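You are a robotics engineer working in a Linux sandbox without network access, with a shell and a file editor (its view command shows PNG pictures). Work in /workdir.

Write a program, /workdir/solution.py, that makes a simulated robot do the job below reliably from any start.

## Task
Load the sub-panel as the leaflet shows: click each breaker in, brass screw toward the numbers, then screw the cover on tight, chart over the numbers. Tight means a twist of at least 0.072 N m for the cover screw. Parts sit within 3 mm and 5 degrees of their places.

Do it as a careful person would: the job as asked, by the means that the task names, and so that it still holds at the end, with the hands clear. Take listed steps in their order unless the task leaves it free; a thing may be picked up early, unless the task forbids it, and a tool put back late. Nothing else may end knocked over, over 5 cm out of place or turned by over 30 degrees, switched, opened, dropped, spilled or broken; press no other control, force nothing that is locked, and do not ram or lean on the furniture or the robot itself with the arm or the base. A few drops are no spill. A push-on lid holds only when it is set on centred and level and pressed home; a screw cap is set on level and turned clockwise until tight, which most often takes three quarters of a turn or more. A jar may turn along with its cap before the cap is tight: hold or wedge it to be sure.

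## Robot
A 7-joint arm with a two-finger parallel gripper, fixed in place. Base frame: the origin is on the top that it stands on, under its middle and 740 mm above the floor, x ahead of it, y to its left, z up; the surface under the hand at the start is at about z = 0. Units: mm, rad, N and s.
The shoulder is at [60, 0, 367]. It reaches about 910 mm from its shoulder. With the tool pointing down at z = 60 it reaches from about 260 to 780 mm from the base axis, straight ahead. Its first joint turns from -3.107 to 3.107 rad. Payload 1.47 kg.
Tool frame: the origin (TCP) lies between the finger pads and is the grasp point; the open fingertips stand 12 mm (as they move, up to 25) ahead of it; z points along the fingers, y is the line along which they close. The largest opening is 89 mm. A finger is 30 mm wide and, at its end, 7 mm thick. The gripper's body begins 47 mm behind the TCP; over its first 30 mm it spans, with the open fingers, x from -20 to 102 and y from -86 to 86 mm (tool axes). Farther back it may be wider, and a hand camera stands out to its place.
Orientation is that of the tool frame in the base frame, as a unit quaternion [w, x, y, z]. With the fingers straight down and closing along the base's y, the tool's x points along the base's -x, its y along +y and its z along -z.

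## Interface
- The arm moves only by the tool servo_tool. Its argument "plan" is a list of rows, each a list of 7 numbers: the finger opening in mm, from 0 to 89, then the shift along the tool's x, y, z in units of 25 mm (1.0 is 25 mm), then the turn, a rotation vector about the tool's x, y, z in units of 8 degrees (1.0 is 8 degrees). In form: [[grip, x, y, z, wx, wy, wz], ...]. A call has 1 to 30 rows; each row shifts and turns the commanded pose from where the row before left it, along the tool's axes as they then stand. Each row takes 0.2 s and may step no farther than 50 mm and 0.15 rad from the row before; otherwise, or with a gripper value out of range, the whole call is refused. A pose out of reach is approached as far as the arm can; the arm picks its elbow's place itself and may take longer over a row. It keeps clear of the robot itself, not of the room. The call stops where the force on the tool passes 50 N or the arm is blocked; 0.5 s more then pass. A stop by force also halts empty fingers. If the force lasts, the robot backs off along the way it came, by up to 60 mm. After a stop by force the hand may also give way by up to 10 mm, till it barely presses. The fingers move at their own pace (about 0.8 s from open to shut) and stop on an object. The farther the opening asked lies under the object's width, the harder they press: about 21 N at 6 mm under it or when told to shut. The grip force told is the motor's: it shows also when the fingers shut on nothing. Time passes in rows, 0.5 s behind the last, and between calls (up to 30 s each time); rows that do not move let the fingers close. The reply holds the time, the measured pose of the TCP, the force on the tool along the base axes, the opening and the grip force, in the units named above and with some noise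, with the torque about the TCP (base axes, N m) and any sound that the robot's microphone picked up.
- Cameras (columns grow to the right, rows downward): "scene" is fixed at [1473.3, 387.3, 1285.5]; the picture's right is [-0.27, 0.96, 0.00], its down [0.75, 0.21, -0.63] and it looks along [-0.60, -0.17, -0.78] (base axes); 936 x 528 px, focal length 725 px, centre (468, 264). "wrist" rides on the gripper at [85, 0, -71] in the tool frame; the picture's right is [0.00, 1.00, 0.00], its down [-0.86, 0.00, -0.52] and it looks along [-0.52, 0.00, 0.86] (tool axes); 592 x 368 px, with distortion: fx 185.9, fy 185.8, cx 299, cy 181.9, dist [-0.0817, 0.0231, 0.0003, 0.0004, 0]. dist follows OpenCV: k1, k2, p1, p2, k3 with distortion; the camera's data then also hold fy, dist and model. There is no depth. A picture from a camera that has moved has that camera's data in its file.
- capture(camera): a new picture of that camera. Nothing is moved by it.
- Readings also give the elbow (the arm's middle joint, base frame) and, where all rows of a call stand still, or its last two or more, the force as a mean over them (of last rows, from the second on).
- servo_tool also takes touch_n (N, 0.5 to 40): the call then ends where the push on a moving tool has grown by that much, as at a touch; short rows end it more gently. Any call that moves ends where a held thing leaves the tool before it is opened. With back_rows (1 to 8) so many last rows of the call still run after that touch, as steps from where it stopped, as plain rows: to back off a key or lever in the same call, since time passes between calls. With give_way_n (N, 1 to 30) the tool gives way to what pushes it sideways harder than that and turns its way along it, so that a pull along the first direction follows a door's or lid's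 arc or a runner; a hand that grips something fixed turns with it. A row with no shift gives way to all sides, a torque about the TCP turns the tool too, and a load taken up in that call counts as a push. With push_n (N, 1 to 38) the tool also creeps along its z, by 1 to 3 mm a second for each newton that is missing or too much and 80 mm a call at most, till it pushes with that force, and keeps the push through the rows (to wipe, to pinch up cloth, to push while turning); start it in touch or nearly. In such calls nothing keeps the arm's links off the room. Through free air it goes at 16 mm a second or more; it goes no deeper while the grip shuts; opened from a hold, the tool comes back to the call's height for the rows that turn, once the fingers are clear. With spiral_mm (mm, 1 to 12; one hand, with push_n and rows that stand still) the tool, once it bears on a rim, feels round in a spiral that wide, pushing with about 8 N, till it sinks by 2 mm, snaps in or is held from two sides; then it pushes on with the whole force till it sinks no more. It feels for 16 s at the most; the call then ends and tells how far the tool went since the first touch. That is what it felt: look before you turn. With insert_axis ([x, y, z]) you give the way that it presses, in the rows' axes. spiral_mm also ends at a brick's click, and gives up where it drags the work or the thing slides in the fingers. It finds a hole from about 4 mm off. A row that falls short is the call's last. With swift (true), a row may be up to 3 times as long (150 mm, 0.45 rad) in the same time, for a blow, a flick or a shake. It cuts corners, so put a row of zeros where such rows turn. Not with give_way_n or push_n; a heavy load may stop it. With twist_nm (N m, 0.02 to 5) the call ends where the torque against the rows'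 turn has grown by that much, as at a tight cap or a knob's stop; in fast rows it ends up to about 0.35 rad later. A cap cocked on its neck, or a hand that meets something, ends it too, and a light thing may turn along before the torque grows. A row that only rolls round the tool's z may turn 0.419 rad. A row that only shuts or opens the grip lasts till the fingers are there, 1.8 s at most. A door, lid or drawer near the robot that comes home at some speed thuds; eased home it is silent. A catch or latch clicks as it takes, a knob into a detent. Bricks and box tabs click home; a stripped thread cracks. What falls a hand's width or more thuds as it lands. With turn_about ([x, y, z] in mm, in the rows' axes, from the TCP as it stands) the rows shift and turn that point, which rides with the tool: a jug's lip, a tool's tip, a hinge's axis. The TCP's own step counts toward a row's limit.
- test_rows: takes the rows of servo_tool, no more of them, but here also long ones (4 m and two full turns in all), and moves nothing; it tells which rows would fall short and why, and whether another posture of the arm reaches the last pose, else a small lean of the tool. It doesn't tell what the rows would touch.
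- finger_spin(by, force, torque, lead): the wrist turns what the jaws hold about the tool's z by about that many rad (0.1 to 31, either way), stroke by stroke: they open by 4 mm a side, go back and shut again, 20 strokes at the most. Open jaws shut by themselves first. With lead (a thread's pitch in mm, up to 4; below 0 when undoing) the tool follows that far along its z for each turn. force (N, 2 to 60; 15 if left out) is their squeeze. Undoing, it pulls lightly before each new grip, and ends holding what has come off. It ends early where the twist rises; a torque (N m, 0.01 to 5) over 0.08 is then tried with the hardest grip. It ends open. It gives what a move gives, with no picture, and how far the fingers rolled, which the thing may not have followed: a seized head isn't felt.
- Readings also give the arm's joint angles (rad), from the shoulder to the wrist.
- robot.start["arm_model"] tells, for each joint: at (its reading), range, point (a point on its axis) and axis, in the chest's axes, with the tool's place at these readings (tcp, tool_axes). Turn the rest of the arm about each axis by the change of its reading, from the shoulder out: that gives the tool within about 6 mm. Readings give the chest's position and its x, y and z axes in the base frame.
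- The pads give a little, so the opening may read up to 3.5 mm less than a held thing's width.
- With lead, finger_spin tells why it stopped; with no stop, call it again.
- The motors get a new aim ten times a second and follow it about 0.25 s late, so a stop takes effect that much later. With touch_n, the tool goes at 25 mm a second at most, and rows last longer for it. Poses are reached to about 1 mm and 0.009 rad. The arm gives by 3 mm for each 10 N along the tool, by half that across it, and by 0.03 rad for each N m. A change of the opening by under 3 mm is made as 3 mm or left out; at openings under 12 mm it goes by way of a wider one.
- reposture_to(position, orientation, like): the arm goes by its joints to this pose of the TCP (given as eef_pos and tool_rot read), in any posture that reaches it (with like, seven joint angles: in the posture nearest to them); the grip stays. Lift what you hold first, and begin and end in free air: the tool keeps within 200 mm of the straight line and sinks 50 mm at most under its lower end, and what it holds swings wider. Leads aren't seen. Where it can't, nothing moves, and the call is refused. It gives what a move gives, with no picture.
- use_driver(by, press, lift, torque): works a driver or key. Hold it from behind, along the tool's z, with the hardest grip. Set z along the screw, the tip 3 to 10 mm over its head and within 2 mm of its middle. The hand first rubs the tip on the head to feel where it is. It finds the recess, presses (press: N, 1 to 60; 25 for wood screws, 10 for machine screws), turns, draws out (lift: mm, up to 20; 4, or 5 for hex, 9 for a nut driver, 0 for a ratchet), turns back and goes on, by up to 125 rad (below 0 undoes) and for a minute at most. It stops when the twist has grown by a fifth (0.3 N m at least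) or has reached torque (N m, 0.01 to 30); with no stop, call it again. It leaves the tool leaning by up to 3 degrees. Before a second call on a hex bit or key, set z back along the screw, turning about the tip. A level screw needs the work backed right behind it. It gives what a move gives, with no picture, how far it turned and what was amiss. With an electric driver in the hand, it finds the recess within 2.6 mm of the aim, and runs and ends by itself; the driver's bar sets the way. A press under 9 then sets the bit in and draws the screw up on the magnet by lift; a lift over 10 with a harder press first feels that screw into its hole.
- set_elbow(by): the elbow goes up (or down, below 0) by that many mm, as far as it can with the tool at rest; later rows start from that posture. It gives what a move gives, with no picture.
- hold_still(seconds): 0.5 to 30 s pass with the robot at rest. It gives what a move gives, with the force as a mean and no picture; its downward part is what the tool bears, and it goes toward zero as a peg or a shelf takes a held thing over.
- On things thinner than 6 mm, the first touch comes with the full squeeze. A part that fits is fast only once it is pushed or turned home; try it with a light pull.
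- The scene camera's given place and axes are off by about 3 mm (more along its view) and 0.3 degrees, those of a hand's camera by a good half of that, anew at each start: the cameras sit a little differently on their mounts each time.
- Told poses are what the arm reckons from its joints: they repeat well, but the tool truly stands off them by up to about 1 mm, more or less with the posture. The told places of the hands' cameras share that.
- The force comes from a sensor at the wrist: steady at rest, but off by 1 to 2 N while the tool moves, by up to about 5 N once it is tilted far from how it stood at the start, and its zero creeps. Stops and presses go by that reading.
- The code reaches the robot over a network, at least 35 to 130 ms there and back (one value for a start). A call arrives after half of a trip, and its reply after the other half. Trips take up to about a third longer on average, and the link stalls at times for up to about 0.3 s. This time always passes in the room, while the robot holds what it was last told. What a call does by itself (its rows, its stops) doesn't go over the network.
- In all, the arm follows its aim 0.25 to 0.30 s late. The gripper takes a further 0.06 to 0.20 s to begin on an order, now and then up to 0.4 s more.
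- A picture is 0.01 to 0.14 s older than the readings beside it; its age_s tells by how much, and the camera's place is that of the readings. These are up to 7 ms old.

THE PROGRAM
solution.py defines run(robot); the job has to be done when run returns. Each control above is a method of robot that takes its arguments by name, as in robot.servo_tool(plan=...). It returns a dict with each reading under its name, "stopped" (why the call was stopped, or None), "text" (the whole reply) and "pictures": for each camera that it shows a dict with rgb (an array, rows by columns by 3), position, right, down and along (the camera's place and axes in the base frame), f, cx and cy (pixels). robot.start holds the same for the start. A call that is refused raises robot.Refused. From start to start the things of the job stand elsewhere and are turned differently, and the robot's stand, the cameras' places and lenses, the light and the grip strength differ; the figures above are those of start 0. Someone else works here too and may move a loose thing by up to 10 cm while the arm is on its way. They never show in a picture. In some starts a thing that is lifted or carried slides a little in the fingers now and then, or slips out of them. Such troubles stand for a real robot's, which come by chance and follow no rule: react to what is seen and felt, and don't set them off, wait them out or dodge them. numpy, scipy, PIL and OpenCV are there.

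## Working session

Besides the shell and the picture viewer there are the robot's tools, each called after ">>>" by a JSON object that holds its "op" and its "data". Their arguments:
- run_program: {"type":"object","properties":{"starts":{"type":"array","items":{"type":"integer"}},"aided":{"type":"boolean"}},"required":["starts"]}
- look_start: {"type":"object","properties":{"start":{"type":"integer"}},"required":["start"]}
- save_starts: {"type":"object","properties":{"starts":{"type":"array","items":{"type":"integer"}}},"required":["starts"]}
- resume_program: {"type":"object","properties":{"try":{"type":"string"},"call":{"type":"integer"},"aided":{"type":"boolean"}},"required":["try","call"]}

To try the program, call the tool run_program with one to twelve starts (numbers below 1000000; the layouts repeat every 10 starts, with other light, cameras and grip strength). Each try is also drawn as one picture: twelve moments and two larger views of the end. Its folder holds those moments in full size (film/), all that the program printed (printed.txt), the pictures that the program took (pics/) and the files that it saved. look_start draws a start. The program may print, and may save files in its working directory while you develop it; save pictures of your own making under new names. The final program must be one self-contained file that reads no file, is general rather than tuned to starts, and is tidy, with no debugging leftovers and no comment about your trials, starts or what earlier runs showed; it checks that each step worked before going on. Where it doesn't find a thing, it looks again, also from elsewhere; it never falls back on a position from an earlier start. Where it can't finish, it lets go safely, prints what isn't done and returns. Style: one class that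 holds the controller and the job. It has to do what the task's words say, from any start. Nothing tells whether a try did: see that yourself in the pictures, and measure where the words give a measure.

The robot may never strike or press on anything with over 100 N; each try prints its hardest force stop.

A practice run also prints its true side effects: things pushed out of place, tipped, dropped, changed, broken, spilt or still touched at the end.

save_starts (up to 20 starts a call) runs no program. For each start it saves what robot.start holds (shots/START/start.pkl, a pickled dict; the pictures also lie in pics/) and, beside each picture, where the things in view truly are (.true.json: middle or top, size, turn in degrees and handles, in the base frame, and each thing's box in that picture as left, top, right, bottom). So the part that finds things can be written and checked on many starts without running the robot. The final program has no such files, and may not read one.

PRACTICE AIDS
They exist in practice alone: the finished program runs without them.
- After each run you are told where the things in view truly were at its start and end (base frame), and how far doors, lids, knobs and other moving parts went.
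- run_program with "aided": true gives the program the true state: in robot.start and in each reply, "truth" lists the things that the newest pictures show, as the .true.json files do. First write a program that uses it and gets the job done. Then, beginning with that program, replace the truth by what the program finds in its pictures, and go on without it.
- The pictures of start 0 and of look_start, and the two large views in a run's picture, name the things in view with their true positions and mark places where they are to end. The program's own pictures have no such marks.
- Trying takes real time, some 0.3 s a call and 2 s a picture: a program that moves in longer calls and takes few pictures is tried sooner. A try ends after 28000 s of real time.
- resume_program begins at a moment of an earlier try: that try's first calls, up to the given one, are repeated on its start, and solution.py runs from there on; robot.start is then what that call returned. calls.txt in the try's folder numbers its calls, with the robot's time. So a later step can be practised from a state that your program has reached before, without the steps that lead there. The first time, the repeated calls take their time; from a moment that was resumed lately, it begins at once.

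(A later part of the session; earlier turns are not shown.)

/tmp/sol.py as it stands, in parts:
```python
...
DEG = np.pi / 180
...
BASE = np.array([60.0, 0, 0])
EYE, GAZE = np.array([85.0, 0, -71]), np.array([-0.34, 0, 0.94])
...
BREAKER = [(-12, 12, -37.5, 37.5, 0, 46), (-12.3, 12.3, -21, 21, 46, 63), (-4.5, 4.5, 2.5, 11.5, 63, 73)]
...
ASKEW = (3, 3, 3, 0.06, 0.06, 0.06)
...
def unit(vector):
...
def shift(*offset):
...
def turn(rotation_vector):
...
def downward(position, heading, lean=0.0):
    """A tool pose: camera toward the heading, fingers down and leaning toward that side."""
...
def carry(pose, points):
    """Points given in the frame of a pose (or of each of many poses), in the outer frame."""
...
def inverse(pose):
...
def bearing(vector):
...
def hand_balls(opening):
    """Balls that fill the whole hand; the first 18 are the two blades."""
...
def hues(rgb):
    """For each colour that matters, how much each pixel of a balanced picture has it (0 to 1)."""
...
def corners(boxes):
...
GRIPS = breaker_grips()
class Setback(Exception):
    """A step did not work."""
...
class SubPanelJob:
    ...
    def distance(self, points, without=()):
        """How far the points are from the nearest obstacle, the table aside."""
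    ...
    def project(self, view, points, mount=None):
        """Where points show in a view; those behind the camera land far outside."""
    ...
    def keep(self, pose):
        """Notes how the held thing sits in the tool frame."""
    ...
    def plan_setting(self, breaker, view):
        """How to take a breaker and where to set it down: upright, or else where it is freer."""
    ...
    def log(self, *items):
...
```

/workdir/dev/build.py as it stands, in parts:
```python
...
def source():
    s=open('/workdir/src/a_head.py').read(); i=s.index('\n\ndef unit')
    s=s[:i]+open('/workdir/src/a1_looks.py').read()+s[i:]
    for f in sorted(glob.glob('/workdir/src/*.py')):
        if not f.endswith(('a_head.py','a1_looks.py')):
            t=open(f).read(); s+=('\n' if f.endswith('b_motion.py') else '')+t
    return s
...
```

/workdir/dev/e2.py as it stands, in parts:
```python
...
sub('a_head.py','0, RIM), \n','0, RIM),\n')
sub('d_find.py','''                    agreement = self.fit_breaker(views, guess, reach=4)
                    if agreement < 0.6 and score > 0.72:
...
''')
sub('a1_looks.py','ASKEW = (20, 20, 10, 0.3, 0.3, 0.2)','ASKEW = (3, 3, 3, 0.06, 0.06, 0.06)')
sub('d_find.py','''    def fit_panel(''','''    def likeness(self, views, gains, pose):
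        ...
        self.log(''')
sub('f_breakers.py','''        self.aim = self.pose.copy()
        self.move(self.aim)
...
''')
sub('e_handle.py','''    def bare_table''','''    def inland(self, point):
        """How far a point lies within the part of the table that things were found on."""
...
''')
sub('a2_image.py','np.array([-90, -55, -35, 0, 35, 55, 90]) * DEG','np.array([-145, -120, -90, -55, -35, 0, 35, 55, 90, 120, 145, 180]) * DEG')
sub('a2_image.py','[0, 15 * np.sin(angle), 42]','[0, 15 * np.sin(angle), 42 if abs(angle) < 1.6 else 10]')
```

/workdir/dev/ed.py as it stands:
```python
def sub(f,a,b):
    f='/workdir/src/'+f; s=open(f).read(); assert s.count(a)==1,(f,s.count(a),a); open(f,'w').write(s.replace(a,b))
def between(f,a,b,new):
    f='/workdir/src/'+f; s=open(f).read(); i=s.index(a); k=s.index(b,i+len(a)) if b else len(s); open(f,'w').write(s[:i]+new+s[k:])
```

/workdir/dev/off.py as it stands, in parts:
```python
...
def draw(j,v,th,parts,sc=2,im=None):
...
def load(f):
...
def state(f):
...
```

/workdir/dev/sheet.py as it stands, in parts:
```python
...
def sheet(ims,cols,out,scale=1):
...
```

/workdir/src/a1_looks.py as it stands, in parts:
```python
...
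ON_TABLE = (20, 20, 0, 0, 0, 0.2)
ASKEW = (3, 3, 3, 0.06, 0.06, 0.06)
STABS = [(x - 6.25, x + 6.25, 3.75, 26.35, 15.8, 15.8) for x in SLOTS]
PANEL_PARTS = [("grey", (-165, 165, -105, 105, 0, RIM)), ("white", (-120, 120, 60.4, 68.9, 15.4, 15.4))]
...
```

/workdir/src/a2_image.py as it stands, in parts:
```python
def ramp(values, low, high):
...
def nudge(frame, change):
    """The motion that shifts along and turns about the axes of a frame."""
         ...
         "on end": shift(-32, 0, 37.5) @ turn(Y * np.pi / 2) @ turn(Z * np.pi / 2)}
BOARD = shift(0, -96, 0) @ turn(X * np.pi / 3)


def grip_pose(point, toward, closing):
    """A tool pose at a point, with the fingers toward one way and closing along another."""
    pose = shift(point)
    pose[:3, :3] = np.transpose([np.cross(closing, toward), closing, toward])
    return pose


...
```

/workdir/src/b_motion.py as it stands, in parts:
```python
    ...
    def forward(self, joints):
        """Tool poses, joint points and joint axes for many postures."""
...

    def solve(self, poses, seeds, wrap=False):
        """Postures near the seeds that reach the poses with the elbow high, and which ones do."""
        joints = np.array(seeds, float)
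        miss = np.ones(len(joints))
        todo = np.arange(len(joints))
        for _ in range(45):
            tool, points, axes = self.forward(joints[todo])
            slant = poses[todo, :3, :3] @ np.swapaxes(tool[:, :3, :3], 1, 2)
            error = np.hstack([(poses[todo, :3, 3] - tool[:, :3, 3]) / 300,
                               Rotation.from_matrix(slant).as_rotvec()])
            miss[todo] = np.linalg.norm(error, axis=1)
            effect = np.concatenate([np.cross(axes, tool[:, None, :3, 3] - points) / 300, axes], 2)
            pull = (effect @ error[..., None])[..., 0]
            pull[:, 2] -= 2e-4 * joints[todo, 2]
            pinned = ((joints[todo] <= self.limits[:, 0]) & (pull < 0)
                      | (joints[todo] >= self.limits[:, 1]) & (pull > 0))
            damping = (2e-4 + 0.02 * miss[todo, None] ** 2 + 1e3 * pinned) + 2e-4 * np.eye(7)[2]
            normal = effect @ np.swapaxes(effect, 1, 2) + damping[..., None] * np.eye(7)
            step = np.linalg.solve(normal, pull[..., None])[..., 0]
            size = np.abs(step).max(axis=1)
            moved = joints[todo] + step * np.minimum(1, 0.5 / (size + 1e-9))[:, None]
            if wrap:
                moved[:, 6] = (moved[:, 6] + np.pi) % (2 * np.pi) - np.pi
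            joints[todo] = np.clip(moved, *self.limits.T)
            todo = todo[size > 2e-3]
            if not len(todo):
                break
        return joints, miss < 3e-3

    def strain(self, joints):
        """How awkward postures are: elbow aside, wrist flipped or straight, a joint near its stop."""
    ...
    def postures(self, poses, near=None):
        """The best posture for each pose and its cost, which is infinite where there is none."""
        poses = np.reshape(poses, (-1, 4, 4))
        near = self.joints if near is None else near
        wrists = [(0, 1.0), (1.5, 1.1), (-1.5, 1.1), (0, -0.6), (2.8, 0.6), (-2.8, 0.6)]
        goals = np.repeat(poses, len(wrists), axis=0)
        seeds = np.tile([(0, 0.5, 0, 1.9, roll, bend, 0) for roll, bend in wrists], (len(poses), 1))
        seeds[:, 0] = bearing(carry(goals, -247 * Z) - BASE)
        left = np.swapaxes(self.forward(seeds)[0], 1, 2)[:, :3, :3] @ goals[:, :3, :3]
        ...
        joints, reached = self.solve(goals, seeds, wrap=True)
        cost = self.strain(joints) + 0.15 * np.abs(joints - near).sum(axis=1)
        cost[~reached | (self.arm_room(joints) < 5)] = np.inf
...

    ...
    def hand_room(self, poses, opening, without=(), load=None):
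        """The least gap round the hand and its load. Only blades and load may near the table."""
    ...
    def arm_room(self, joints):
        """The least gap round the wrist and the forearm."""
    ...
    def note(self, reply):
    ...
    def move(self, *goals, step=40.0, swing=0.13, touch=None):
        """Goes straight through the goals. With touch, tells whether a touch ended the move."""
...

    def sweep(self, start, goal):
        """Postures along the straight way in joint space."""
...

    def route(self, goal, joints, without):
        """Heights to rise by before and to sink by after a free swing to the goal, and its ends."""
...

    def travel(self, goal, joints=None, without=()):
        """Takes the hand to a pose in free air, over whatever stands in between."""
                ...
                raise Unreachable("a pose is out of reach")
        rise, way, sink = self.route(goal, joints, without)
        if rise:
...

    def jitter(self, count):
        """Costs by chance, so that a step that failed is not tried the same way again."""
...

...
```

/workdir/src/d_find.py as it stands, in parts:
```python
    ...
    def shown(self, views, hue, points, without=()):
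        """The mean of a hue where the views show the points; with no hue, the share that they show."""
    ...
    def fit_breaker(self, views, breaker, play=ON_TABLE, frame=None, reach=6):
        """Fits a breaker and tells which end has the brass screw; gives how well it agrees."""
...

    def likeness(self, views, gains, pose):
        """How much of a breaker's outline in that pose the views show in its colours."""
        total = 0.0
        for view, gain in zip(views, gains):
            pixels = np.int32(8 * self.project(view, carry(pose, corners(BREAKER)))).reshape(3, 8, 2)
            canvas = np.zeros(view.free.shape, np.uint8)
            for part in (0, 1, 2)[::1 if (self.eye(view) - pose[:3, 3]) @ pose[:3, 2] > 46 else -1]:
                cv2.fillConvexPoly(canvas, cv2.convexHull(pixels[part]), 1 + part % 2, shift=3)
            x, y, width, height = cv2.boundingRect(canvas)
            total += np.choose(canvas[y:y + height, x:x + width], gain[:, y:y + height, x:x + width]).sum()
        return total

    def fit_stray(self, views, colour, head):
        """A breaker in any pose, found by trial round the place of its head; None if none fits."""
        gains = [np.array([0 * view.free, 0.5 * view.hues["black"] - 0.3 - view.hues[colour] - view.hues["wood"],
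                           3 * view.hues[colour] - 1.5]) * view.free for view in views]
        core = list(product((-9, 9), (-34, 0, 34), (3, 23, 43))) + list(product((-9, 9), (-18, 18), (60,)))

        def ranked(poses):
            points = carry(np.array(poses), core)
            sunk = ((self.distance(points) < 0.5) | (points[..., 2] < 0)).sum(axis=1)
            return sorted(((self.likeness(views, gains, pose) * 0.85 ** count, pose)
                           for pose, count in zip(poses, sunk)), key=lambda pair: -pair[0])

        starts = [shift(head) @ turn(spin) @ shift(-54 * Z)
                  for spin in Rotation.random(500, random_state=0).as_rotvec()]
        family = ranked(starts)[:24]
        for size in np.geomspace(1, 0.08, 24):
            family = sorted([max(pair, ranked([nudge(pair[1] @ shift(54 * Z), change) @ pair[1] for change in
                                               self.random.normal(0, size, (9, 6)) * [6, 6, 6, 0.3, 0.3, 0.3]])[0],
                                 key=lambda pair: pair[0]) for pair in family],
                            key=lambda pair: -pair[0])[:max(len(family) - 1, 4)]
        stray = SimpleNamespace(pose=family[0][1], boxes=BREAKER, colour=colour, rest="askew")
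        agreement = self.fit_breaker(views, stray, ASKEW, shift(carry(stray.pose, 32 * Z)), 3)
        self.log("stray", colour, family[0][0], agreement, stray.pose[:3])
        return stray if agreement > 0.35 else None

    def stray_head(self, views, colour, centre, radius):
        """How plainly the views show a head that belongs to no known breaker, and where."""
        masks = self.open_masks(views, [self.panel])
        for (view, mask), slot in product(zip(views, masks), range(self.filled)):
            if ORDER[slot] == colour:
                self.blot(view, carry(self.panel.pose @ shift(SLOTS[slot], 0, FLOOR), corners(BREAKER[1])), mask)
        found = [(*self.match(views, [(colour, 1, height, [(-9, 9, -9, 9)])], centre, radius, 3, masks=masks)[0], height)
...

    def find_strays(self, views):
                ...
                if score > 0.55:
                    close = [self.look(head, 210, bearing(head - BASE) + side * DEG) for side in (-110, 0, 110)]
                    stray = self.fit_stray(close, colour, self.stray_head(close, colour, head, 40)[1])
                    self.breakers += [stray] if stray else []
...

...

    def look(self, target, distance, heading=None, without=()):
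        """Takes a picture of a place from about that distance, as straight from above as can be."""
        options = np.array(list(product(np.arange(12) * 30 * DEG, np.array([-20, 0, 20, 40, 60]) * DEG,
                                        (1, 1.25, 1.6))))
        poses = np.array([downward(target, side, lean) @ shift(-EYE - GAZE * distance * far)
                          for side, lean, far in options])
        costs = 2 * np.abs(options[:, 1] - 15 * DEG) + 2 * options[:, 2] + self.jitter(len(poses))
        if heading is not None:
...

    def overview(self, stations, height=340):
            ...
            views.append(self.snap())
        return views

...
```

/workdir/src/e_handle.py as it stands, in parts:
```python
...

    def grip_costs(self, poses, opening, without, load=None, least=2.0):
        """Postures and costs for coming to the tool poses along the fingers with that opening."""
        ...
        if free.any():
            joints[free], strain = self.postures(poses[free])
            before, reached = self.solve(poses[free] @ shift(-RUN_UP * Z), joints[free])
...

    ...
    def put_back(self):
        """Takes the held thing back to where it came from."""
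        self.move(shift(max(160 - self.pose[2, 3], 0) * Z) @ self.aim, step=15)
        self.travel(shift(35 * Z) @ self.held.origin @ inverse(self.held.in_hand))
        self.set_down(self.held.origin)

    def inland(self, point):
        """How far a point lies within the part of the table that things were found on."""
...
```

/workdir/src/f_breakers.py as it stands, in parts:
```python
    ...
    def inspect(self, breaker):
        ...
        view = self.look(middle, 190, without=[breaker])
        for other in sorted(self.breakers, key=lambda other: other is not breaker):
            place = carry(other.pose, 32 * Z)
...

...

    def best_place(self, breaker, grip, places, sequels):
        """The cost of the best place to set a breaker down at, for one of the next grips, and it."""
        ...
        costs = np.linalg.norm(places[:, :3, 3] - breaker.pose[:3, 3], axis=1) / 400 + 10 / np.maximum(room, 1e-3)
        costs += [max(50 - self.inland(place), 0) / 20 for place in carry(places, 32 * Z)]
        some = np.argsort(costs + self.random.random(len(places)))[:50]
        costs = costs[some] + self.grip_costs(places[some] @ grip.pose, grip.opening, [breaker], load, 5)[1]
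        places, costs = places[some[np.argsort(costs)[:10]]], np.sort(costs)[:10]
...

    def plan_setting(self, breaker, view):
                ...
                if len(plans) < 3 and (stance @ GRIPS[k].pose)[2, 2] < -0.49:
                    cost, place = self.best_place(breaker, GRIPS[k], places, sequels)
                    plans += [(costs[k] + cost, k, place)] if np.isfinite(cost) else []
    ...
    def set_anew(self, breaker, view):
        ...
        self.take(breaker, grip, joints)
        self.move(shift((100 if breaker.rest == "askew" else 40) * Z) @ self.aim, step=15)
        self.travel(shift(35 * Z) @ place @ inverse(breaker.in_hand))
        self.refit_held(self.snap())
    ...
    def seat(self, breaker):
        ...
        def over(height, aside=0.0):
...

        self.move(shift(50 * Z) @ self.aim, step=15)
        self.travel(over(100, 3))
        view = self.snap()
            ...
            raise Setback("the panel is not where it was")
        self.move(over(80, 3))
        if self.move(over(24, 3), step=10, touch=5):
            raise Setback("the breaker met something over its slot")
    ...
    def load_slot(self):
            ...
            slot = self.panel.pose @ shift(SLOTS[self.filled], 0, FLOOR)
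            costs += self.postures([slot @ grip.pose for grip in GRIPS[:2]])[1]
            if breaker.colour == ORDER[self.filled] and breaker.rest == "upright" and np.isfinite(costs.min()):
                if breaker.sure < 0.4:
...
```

View /workdir/v/a.png

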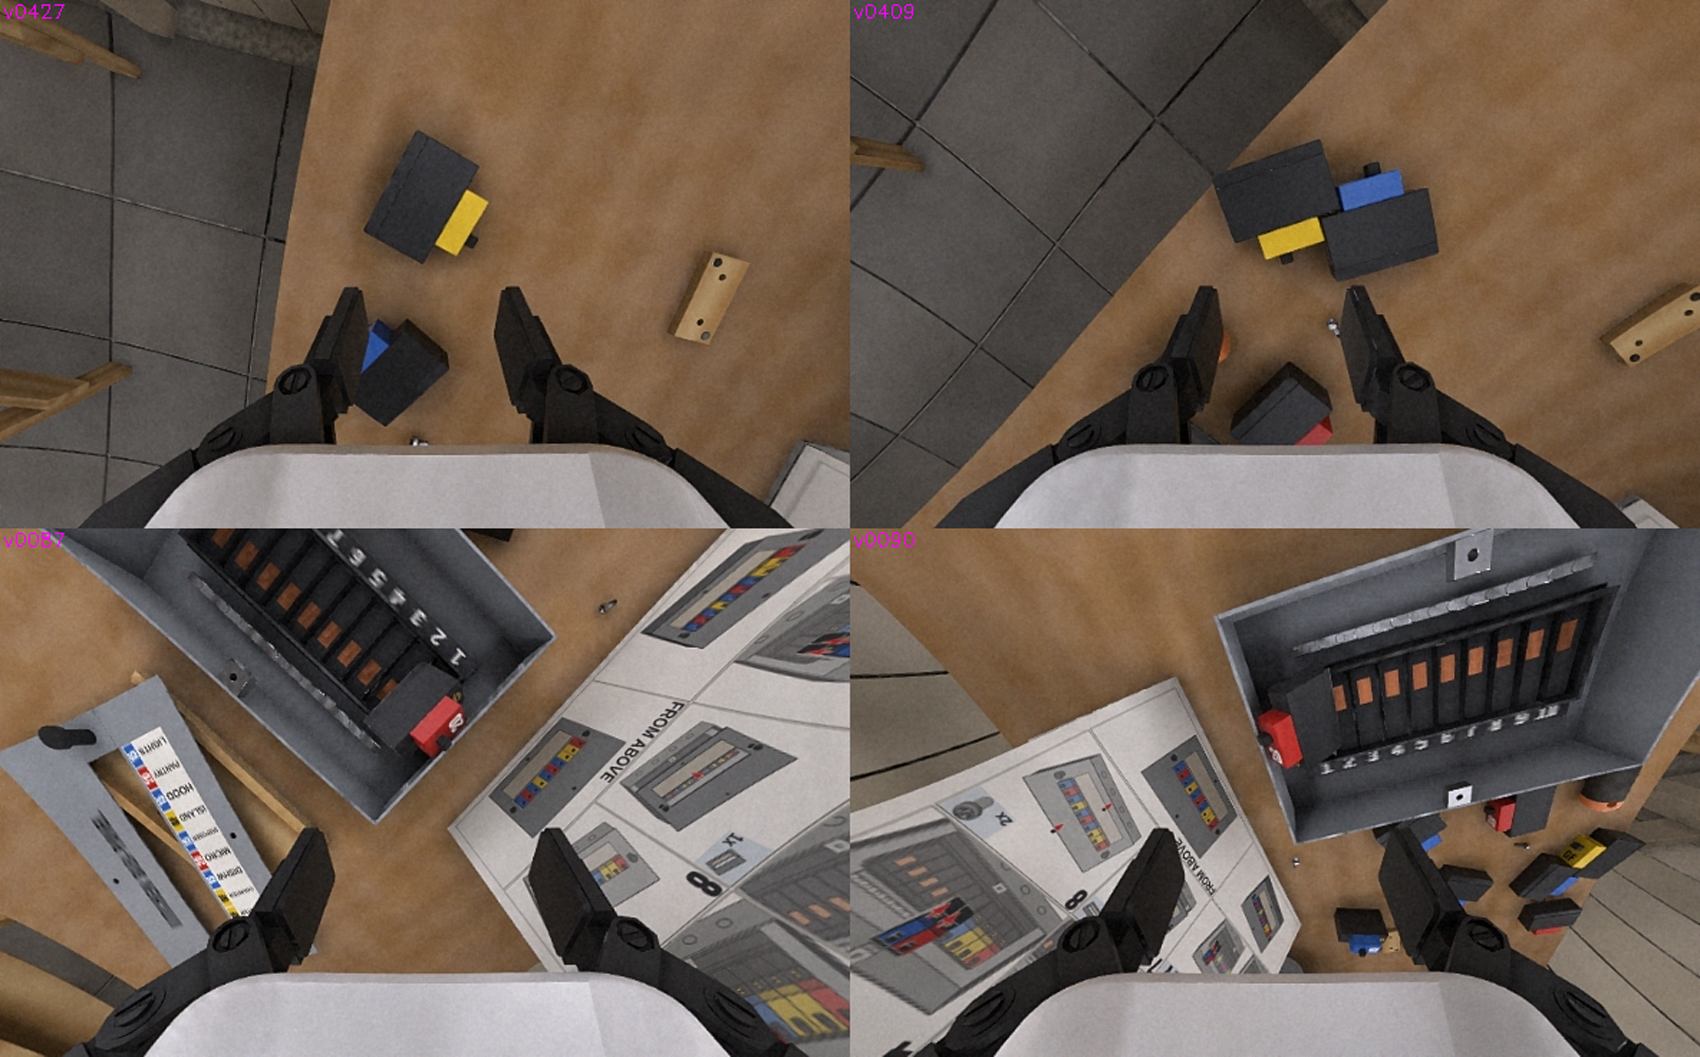

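```bash
cd /workdir/dev; cat > e3.py <<'E'
from ed import *
between('b_motion.py','    def sweep','    def route','''    def sweep(self, start, goal, count=2):
        """Postures along the straight way in joint space."""
        return np.linspace(start, goal, max(int(np.abs(goal - start).max() / 0.05) + 2, count))

    def low_route(self, goal, joints, without):
        """Postures along a way that keeps the load low and over the table; None if there is none."""
        middle = self.load[:, :3].mean(axis=0)
        start, end = carry(self.pose, middle), carry(goal, middle)
        seeds = self.sweep(self.joints, joints, int(np.linalg.norm(end - start) / 12) + 2)
        shares, rises, ways = np.linspace(0, 1, len(seeds)), np.arange(0, 300, 10.0), []
        for bulge in (0, -50, 50, -110, 110):
            line = start + np.outer(shares, end - start) + np.outer(
                np.sin(np.pi * shares) * bulge, unit(np.cross(Z, end - start + 1e-6 * X)))
            tools = self.forward(seeds)[0]
            tools[:, :3, 3] += line - carry(tools, middle)
            raised = np.array([shift(Z * rise) @ tools for rise in rises])
            balls = np.vstack([hand_balls(self.opening), self.load])
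            room = np.minimum(self.hand_room(raised, self.opening, without, self.load).reshape(len(rises), -1),
                              (carry(raised, balls[:, :3])[..., 2] - balls[:, 3]).min(axis=2))
            need = rises[np.logical_and.accumulate(room[::-1] > 13)[::-1].argmax(axis=0)]
            need[room[-1] <= 13] = rises[-1]
            steps = np.abs(np.arange(len(need)) - np.arange(len(need))[:, None])
            rise = (need - 9 * np.maximum(steps - 1, 0)).max(axis=1)
            tools[:, 2, 3] += rise
            way, reached = self.solve(tools, seeds)
            shafts = all(room[rises <= rise[end], end].min() >= min(room[0, end], 6) - 1.5 for end in (0, -1))
            if (reached.all() and shafts and np.abs(np.diff(way, axis=0)).max() < 0.3
                    and self.arm_room(way).min() > 5):
                edge = np.maximum(150 - np.array([self.inland(point) for point in line]), 30)
                ways.append((np.mean((line[:, 2] + rise) * edge) * (1 + abs(bulge) / 400), rise[0], way, rise[-1]))
        return min(ways, key=lambda row: row[0])[1:] if ways else None

''')
between('b_motion.py','        rise, way, sink = self.route','    def jitter','''        low = self.held and self.low_route(goal, joints, without)
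        rise, way, sink = low or self.route(goal, joints, without)
        if self.held: self.log("carry", bool(low), rise, len(way), sink, np.abs(way[:, 5]).min(), self.forward(way)[0][:, 2, 3].max())
        if rise:
            self.move(shift(Z * rise) @ self.aim, step=15 if self.held else 40)
        tools = self.forward(way)[0]
        tools[-1] = shift(Z * sink) @ goal
        if low and np.abs(way[:, 5]).min() > 0.3:
            self.move(*tools[(len(tools) - 1) % 2::2])
        else:
            self.hop(way, tools)
        if sink:
            self.move(goal, step=15 if self.held else 40)

    def hop(self, way, tools):
        """Follows the postures by the joints, in as few swings as keep to the tool's way."""
        at = 0
        while at < len(way) - 1:
            end = len(way) - 1
            while end > at + 1:
                swung = self.forward(np.linspace(way[at], way[end], end + 1 - at))[0][:, :3, 3]
                places = tools[at:end + 1, :3, 3]
                if (np.abs(places - swung).max() < 5
                        and np.abs(places - np.linspace(places[0], places[-1], len(places))).max() < 45):
                    break
                end -= 1
            try:
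                reply = self.note(self.robot.reposture_to(
                    position=tools[end, :3, 3].tolist(), like=way[end].tolist(),
                    orientation=np.roll(Rotation.from_matrix(tools[end, :3, :3]).as_quat(), 1).tolist()))
                self.aim = self.pose.copy() if reply["stopped"] else tools[end]
                if reply["stopped"]:
                    raise Setback(f"the arm was stopped: {reply['stopped']}")
            except self.robot.Refused:
                self.move(*tools[at + 1:end + 1])
            at = end

''')
sub('b_motion.py','''        near = self.joints if near is None else near
''','''        weight = 0.15 if near is None and not self.held else 0.4
        near = self.joints if near is None else near
''')
sub('b_motion.py','self.strain(joints) + 0.15 * np.abs','self.strain(joints) + weight * np.abs')
sub('e_handle.py','load=None, least=2.0):','load=None, least=2.0, near=None):')
sub('e_handle.py','self.postures(poses[free])','self.postures(poses[free], near)')
sub('e_handle.py','''        self.move(shift(max(160 - self.pose[2, 3], 0) * Z) @ self.aim, step=15)
        self.travel(shift(35 * Z)''','''        self.travel(shift(25 * Z)''')
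sub('f_breakers.py','def best_place(self, breaker, grip, places, sequels):','def best_place(self, breaker, grip, joints, places, sequels):')
sub('f_breakers.py','[breaker], load, 5)[1]','[breaker], load, 5, joints)[1]')
sub('f_breakers.py','self.best_place(breaker, GRIPS[k], places','self.best_place(breaker, GRIPS[k], joints[k], places')
sub('f_breakers.py','max(50 - self.inland(place), 0) / 20','max(120 - self.inland(place), 0) ** 2 / 2500')
sub('f_breakers.py','some = np.argsort(costs + self.random.random(len(places)))[:50]','some = np.argsort(costs + self.random.random(len(places)))[:70]')
sub('f_breakers.py','''        self.move(shift((100 if breaker.rest == "askew" else 40) * Z) @ self.aim, step=15)
        self.travel(shift(35 * Z) @ place''','''        self.travel(shift(25 * Z) @ place''')
sub('f_breakers.py','''        self.move(shift(50 * Z) @ self.aim, step=15)
        self.travel(over(100, 3))''','''        self.travel(over(90, 3))''')
sub('f_breakers.py','''        self.move(over(80, 3))
''','''        self.move(over(75, 3))
''')
sub('f_breakers.py','''            costs += self.postures([slot @ grip.pose for grip in GRIPS[:2]])[1]
''','''            costs += [self.postures(slot @ grip.pose, near)[1][0] for grip, near in zip(GRIPS, joints)]
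''')
sub('d_find.py','corners(BREAKER[1])), mask)','corners(np.add(BREAKER[1], [-4, 4] * 3))), mask)')
between('d_find.py','        stray = SimpleNamespace(pose=family','    def stray_head','''        strays = [SimpleNamespace(pose=pose, boxes=BREAKER, colour=colour, rest="askew") for _, pose in family]
        merits = [self.fit_breaker(views, stray, ASKEW, shift(carry(stray.pose, 32 * Z)), 4)
                  * self.likeness(views, gains, stray.pose) / abs(family[0][0]) for stray in strays]
        self.log("stray", colour, [pair[0] for pair in family], merits)
        return strays[int(np.argmax(merits))] if max(merits) > 0.3 else None

''')
sub('d_find.py','max(len(family) - 1, 4)','max(len(family) - 1, 6)')
E
python3 e3.py; cat > t14.py <<'E'
from off import *
R='/workdir/runs/022_start38/'
fs=sorted(glob.glob(R+'v*.pkl'))
for a,b in ((85,93),(104,112)):
    L=[load(f) for f in fs if a<int(f[-8:-4])<=b]; j=L[-1][0]; V=[v for _,v in L]
    h=j.stray_head(V,'red',np.array([520,231,71]),40)[1]
    for k in range(3):
        t0=time.time(); s=j.fit_stray(V,'red',h)
        if s: print(carry(s.pose,36.5*Z),s.pose[2,:3],s.pose[:3,2],time.time()-t0)
ims=[]
for v in V:
    im=draw(j,v,s,[("black", BREAKER[0]), (s.colour, BREAKER[1])],sc=4); p=np.int32(j.project(v,h)*4); ims.append(im[max(p[1]-250,0):p[1]+250,max(p[0]-250,0):p[0]+250])
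for v in V:
    im=cv2.resize(np.uint8(v.hues['black']*255),None,fx=4,fy=4); p=np.int32(j.project(v,h)*4); ims.append(im[max(p[1]-250,0):p[1]+250,max(p[0]-250,0):p[0]+250])
sheet(ims,3,'/workdir/v/a.png')
E
python3 t14.py
```

```text
0 stray red [3983.87 3958.   3938.65 3931.32 3929.5  3898.13] [0.29 0.3  0.43 0.47 0.45 0.43]
[525.57 216.37  51.93] [0.85 0.2  0.48] [-0.7   0.52  0.48] 2.5674266815185547
0 stray red [4143.83 4050.67 3930.28 3850.19 3848.86 3704.6 ] [0.43 0.41 0.34 0.3  0.37 0.37]
[528.5  212.35  63.51] [0.98 0.03 0.19] [-0.72  0.66  0.19] 2.4839489459991455
0 stray red [4190.69 4150.63 4096.88 4033.73 3991.87 3905.2 ] [0.43 0.5  0.46 0.34 0.41 0.4 ]
[527.52 211.59  64.63] [ 0.98 -0.06  0.19] [-0.7   0.69  0.19] 2.50960636138916
0 stray red [4196.99 4189.52 4179.13 4172.52 4147.73 4125.77] [0.45 0.38 0.39 0.39 0.39 0.47]
[527.71 211.74  66.13] [ 0.98 -0.03  0.17] [-0.7   0.69  0.17] 2.603536367416382
0 stray red [4217.46 4213.75 4173.35 4165.95 4136.62 4133.78] [0.42 0.38 0.39 0.36 0.33 0.32]
[526.22 216.9   55.91] [0.85 0.23 0.47] [-0.72  0.51  0.47] 2.580993175506592
0 stray red [4188.91 4185.   4165.05 4157.34 4081.09 4055.47] [0.39 0.42 0.36 0.41 0.39 0.37]
[524.95 218.8   53.01] [0.76 0.27 0.59] [-0.68  0.42  0.59] 2.574655055999756
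```

View /workdir/v/a.png

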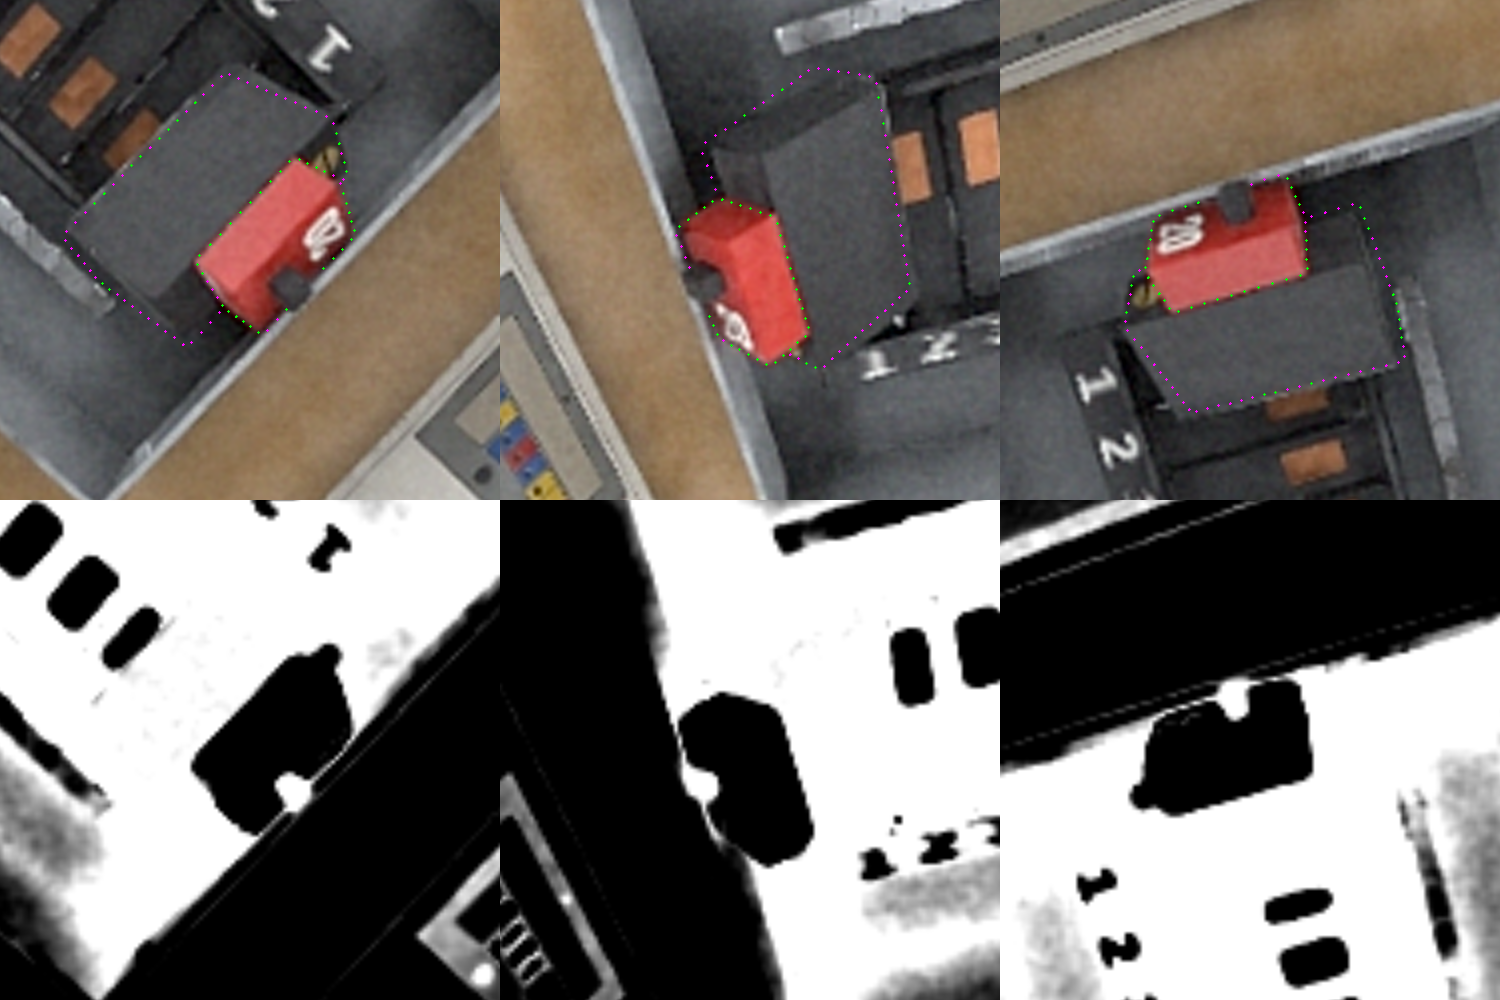

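```bash
cd /workdir/dev; cat > e4.py <<'E'
from ed import *
between('d_find.py','    def likeness','    def stray_head','''    def likeness(self, views, gains, pose):
        """The sum of the gains over the body, the head and the edges of a breaker in that pose."""
        points, total = carry(pose, BREAKER_CORNERS), 0.0
        for view, gain in zip(views, gains):
            eye, canvas = self.eye(view), np.zeros(view.free.shape, np.uint8)
            pixels = np.int32(8 * self.project(view, points)).reshape(3, 8, 2)
            farthest = np.linalg.norm(points - eye, axis=1).reshape(3, 8).argmax(axis=1)
            for part in (0, 1, 2)[::1 if (eye - pose[:3, 3]) @ pose[:3, 2] > 46 else -1]:
                cv2.fillConvexPoly(canvas, cv2.convexHull(pixels[part]), 1 + part % 2, shift=3)
                cv2.polylines(canvas, pixels[part, NEAR_EDGES[farthest[part]]], False, 3, shift=3)
            x, y, width, height = cv2.boundingRect(canvas)
            total += np.choose(canvas[y:y + height, x:x + width], gain[:, y:y + height, x:x + width]).sum()
        return total

    def fit_stray(self, views, colour, head):
        """A breaker in any pose, found by trial round the place of its head; None if none fits."""
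        gains = []
        for view in views:
            level = cv2.GaussianBlur(np.log(view.rgb.mean(axis=2) + 0.035), (0, 0), 1.0)
            steep = ramp(np.hypot(*np.gradient(level)), 0.015, 0.06)
            gains.append(view.free * np.array([0 * steep, view.hues["black"] - 1 - 0.3 * steep,
                                               3 * view.hues[colour] - 1.2, 3 * steep - 1.5]))
        core = list(product((-8, 8), (-33, 0, 33), (5, 23, 41))) + list(product((-8, 8), (-17, 17), (58,)))

        def tried(poses):
            points = carry(np.array(poses), core)
            sunk = ((self.distance(points) < 0.5) | (points[..., 2] < 0)).sum(axis=1)
            return [(self.likeness(views, gains, pose) - 25 * len(views) * count, pose)
                    for pose, count in zip(poses, sunk)]

        def best(rivals, count):
            return sorted(rivals, key=lambda rival: -rival[0])[:count]

        spins = Rotation.random(900, random_state=self.random).as_rotvec()
        family = best(tried([shift(head) @ turn(spin) @ shift(-54 * Z) for spin in spins]), 36)
        for size in np.geomspace(1, 0.08, 40):
            changes = self.random.normal(0, size, (10, 6)) * [4, 4, 4, 0.3, 0.3, 0.3]
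            changes *= self.random.random(changes.shape) < 0.5
            family = best([best([rival] + tried([nudge(rival[1] @ shift(54 * Z), change) @ rival[1]
                                                 for change in changes]), 1)[0]
                           for rival in family], max(len(family) - 1, 3))
        self.log("stray", colour, [rival[0] for rival in family])
        stray = SimpleNamespace(pose=family[0][1], boxes=BREAKER, colour=colour, rest="askew")
        return stray if self.shown(views, colour, carry(stray.pose, core[-4:])) > 0.5 else None

''')
sub('a2_image.py','''def grip_pose''','''BREAKER_CORNERS = corners(BREAKER)
NEAR_EDGES = np.array([[(a, b) for a in range(8) for b in range(a) if a ^ b in (1, 2, 4) and far not in (a, b)]
                       for far in range(8)])


def grip_pose''')
sub('a2_image.py','''np.pi / 3)


BREAKER_CORNERS''','''np.pi / 3)
BREAKER_CORNERS''')
sub('a1_looks.py','ASKEW = (3, 3, 3, 0.06, 0.06, 0.06)\n','')
between('f_breakers.py','        for other in sorted(self.breakers, key=lambda other: other is not breaker)','        return view','''        for other in self.breakers:
            place, before = carry(other.pose, 32 * Z), other.pose
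            near = np.linalg.norm(place - middle) < 130
            plain = self.shown([view], None, carry(before, BREAKER_CORNERS[:16]), [other]) > 0.9
            if other.rest != "askew" and (other is breaker or near and plain):
                agreement = self.fit_breaker([view], other)
                self.log("inspect", other.colour, other.rest, agreement, other.sure,
                         carry(other.pose, 32 * Z) - place)
                if agreement < (0.55 if other is breaker else 0.25):
                    raise Setback("a breaker is not where it was")
                if other is not breaker:
                    other.pose = before
''')
E
python3 e4.py; python3 t14.py
```

```text
0 stray red [3616.58 3588.59 3481.67]
[525.19 216.37  44.86] [0.83 0.18 0.52] [-0.69  0.51  0.52] 4.558944225311279
0 stray red [4055.14 4030.92 3625.42]
[524.41 215.99  48.26] [-0.78 -0.22  0.59] [-0.66  0.46  0.59] 4.296555757522583
0 stray red [3049.9  3048.87 3031.79]
[527.02 216.55  37.48] [0.85 0.27 0.46] [-0.73  0.51  0.46] 4.516232490539551
0 stray red [4250.37 4228.87 4206.18]
[524.85 217.03  54.71] [-0.78 -0.18  0.6 ] [-0.65  0.47  0.6 ] 4.964035511016846
0 stray red [4197.74 4195.87 4192.79]
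[525.09 217.67  57.54] [-0.78 -0.18  0.6 ] [-0.64  0.48  0.6 ] 4.960404396057129
0 stray red [4235.81 4208.06 4203.17]
[524.7 216.7  53.3] [-0.79 -0.19  0.59] [-0.65  0.48  0.59] 4.974985361099243
```

```bash
cd /workdir/dev; cat > e5.py <<'E'
from ed import *
sub('d_find.py','* [4, 4, 4, 0.3, 0.3, 0.3]','* [4, 4, 12, 0.3, 0.3, 0.3]')
sub('d_find.py','nudge(rival[1] @ shift(54 * Z), change) @ rival[1]','nudge(shift(carry(rival[1], 54 * Z)), change) @ rival[1]')
sub('d_find.py','def look(self, target, distance, heading=None, without=()):','def look(self, target, distance, heading=None, without=(), lean=15 * DEG):')
sub('d_find.py','from about that distance, as straight from above as can be.','from about that distance; at the usual lean, from right above.')
sub('d_find.py','''downward(target, side, lean) @ shift(-EYE - GAZE * distance * far)
                          for side, lean, far in options])''','''downward(target, side, slant) @ shift(-EYE - GAZE * distance * far)
                          for side, slant, far in options])''')
sub('d_find.py','np.abs(options[:, 1] - 15 * DEG)','np.abs(options[:, 1] - lean)')
sub('d_find.py','''                    close = [self.look(head, 210, bearing(head - BASE) + side * DEG) for side in (-110, 0, 110)]
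''','''                    close = [self.look(head, 200, bearing(head - BASE) + side * DEG, lean=-10 * DEG)
                             for side in (-135, -45, 45, 135)]
''')
E
python3 e5.py; python3 t14.py; cat > t15.py <<'E'
from off import *
j=state('/workdir/runs/022_start38/ck_215.pkl')
for f,n in (('022_start38',427),('022_start38',315),('022_start38',166)):
    j,v=load(f'/workdir/runs/{f}/v{n:04d}.pkl'); b=min(j.breakers,key=lambda b:np.linalg.norm(j.project(v,carry(b.pose,32*Z))-[299,150]))
    t0=time.time(); g,q,rest,pl=j.plan_setting(b,v); t1=time.time()
    pose=b.pose@g.pose; j.joints=j.solve(pose[None],q[None])[0][0]; j.pose=pose; j.held=b; b.grip=g; j.opening=g.width; j.grip=0; j.keep(inverse(pose)@b.pose)
    goal=shift(25*Z)@pl@inverse(b.in_hand); (qq,),c=j.postures(goal); r=j.low_route(goal,qq,())
    print(b.pose[:3,3],pl[:3,3],j.inland(pl[:3,3]),rest,j.joints,qq,t1-t0,time.time()-t1)
    if r: print(r[0],r[2],len(r[1]),carry(j.forward(r[1])[0]@b.in_hand,32*Z)[::4,2])
E
python3 t15.py
```

```text
0 stray red [4288.95 4282.23 4264.69]
[525.49 217.76  56.81] [-0.77 -0.21  0.6 ] [-0.65  0.47  0.6 ] 4.956048965454102
0 stray red [4319.97 4307.48 4281.5 ]
[525.26 217.41  57.53] [-0.78 -0.18  0.6 ] [-0.64  0.47  0.6 ] 4.804602861404419
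0 stray red [4293.58 4288.99 4287.  ]
[524.91 217.32  55.56] [-0.77 -0.18  0.61] [-0.64  0.48  0.61] 4.792095422744751
0 stray red [4233.38 4222.3  4217.15]
[525.04 217.41  56.53] [-0.77 -0.19  0.61] [-0.63  0.47  0.61] 4.753913164138794
0 stray red [4232.37 4204.65 4202.71]
[525.16 217.58  57.32] [-0.77 -0.18  0.61] [-0.64  0.47  0.61] 4.718530893325806
0 stray red [4223.1  4197.99 4194.52]
[524.77 217.59  55.83] [-0.76 -0.19  0.62] [-0.63  0.47  0.62] 4.914907932281494
[ 432.5  -368.44   12.2 ] [ 356.5  -280.73    0.  ] 148.63732081363202 upright [-0.51  0.85 -0.01  2.53  0.42 -0.91  0.16] [-1.17  0.45 -0.    2.35  1.19  0.96  0.42] 1.0355541706085205 0.5504858493804932
[ 473.02 -333.85   12.2 ] [ 369.42 -315.46    0.  ] 114.8405604181261 upright [-1.05  0.86  0.    1.77  0.9   0.93  0.64] [-1.18  0.52  0.    2.22  1.14  0.98 -2.66] 0.969151496887207 0.6627309322357178
20.0 0.0 67 [32.2  35.01 37.76 40.47 43.13 45.76 48.37 50.96 53.55 56.14 58.77 61.42 64.12 56.87 59.68 52.56 55.5 ]
[ 345.6  -276.02   12.2 ] [ 422.99 -244.13    0.  ] 144.82177796988563 upright [ 0.04  0.84 -0.    2.59  1.21 -0.75  0.42] [-0.96  0.45 -0.    2.35  1.37  0.89  0.44] 1.0902574062347412 0.4386322498321533
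```

```bash
cd /workdir/dev; cat > e6.py <<'E'
from ed import *
sub('b_motion.py','''    def solve(self, poses, seeds, wrap=False):
        """Postures near the seeds that reach the poses with the elbow high, and which ones do."""
''','''    def solve(self, poses, seeds, wrap=False, loose=False):
        """Postures near the seeds that reach the poses with the elbow high, and which ones do.

        With loose, the tool may lean a little where the wrist would else have to whirl.
        """
        weights = np.repeat([1 / 300, 0.15 if loose else 1], 3)
''')
sub('b_motion.py','''np.hstack([(poses[todo, :3, 3] - tool[:, :3, 3]) / 300,
                               Rotation.from_matrix(slant).as_rotvec()])''','''weights * np.hstack([poses[todo, :3, 3] - tool[:, :3, 3],
                                         Rotation.from_matrix(slant).as_rotvec()])''')
sub('b_motion.py','''np.concatenate([np.cross(axes, tool[:, None, :3, 3] - points) / 300, axes], 2)
            pull = (effect @ error[..., None])[..., 0]
''','''weights * np.concatenate([np.cross(axes, tool[:, None, :3, 3] - points), axes], 2)
            pull = (effect @ error[..., None])[..., 0] - 1e-3 * loose * (joints - seeds)[todo]
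''')
sub('b_motion.py','(2e-4 + 0.02 * miss','(2e-4 + 1e-3 * loose + 0.02 * miss')
sub('b_motion.py','return joints, miss < 3e-3','return joints, miss < (0.03 if loose else 3e-3)')
sub('b_motion.py','way, reached = self.solve(tools, seeds)','way, reached = self.solve(tools, seeds, loose=True)')
sub('b_motion.py','''                    and self.arm_room(way).min() > 5):
                edge''','''                    and self.arm_room(way).min() > 5
                    and self.hand_room(self.forward(way)[0], self.opening, without, self.load).min() > 6):
                edge''')
E
python3 e6.py; python3 t15.py
```

```text
[ 432.5  -368.44   12.2 ] [ 356.5  -280.73    0.  ] 148.63732081363202 upright [-0.51  0.85 -0.01  2.53  0.42 -0.91  0.16] [-1.17  0.45 -0.    2.35  1.19  0.96  0.42] 0.9070088863372803 0.3849332332611084
20.0 0.0 39 [32.38 37.26 32.96 35.97 39.65 44.46 49.57 44.62 49.56 54.51]
[ 473.02 -333.85   12.2 ] [ 369.42 -315.46    0.  ] 114.8405604181261 upright [-1.05  0.86  0.    1.77  0.9   0.93  0.64] [-1.18  0.52  0.    2.22  1.14  0.98 -2.66] 0.8677852153778076 0.5193943977355957
20.0 0.0 67 [32.24 35.07 37.86 40.6  43.29 45.95 48.57 51.16 53.75 56.33 58.93 61.56 64.23 56.96 59.74 52.59 55.51]
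[ 345.6  -276.02   12.2 ] [ 422.99 -244.13    0.  ] 144.82177796988563 upright [ 0.04  0.84 -0.    2.59  1.21 -0.75  0.42] [-0.96  0.45 -0.    2.35  1.37  0.89  0.44] 0.9499211311340332 0.33112215995788574
20.0 0.0 34 [32.3  37.86 34.1  36.57 41.97 48.05 45.   49.78 55.55]
```

```bash
cd /workdir/dev; python3 build.py; cat > rep.sh <<'E'
#!/bin/bash
for d in /workdir/runs/$1_start*; do echo "== $d $(grep END $d/log.txt) snaps $(grep -c 'push.*snap' $d/log.txt) highcarry $(grep -c 'carry False' $d/log.txt)"; grep "SETBACK\|stray\|spiral\|push.*None\|Error\|set lying\|breakers " $d/log.txt | cut -c1-${2:-120} | head -${3:-14}; done
E
chmod +x rep.sh
```

```text
(no output)
```

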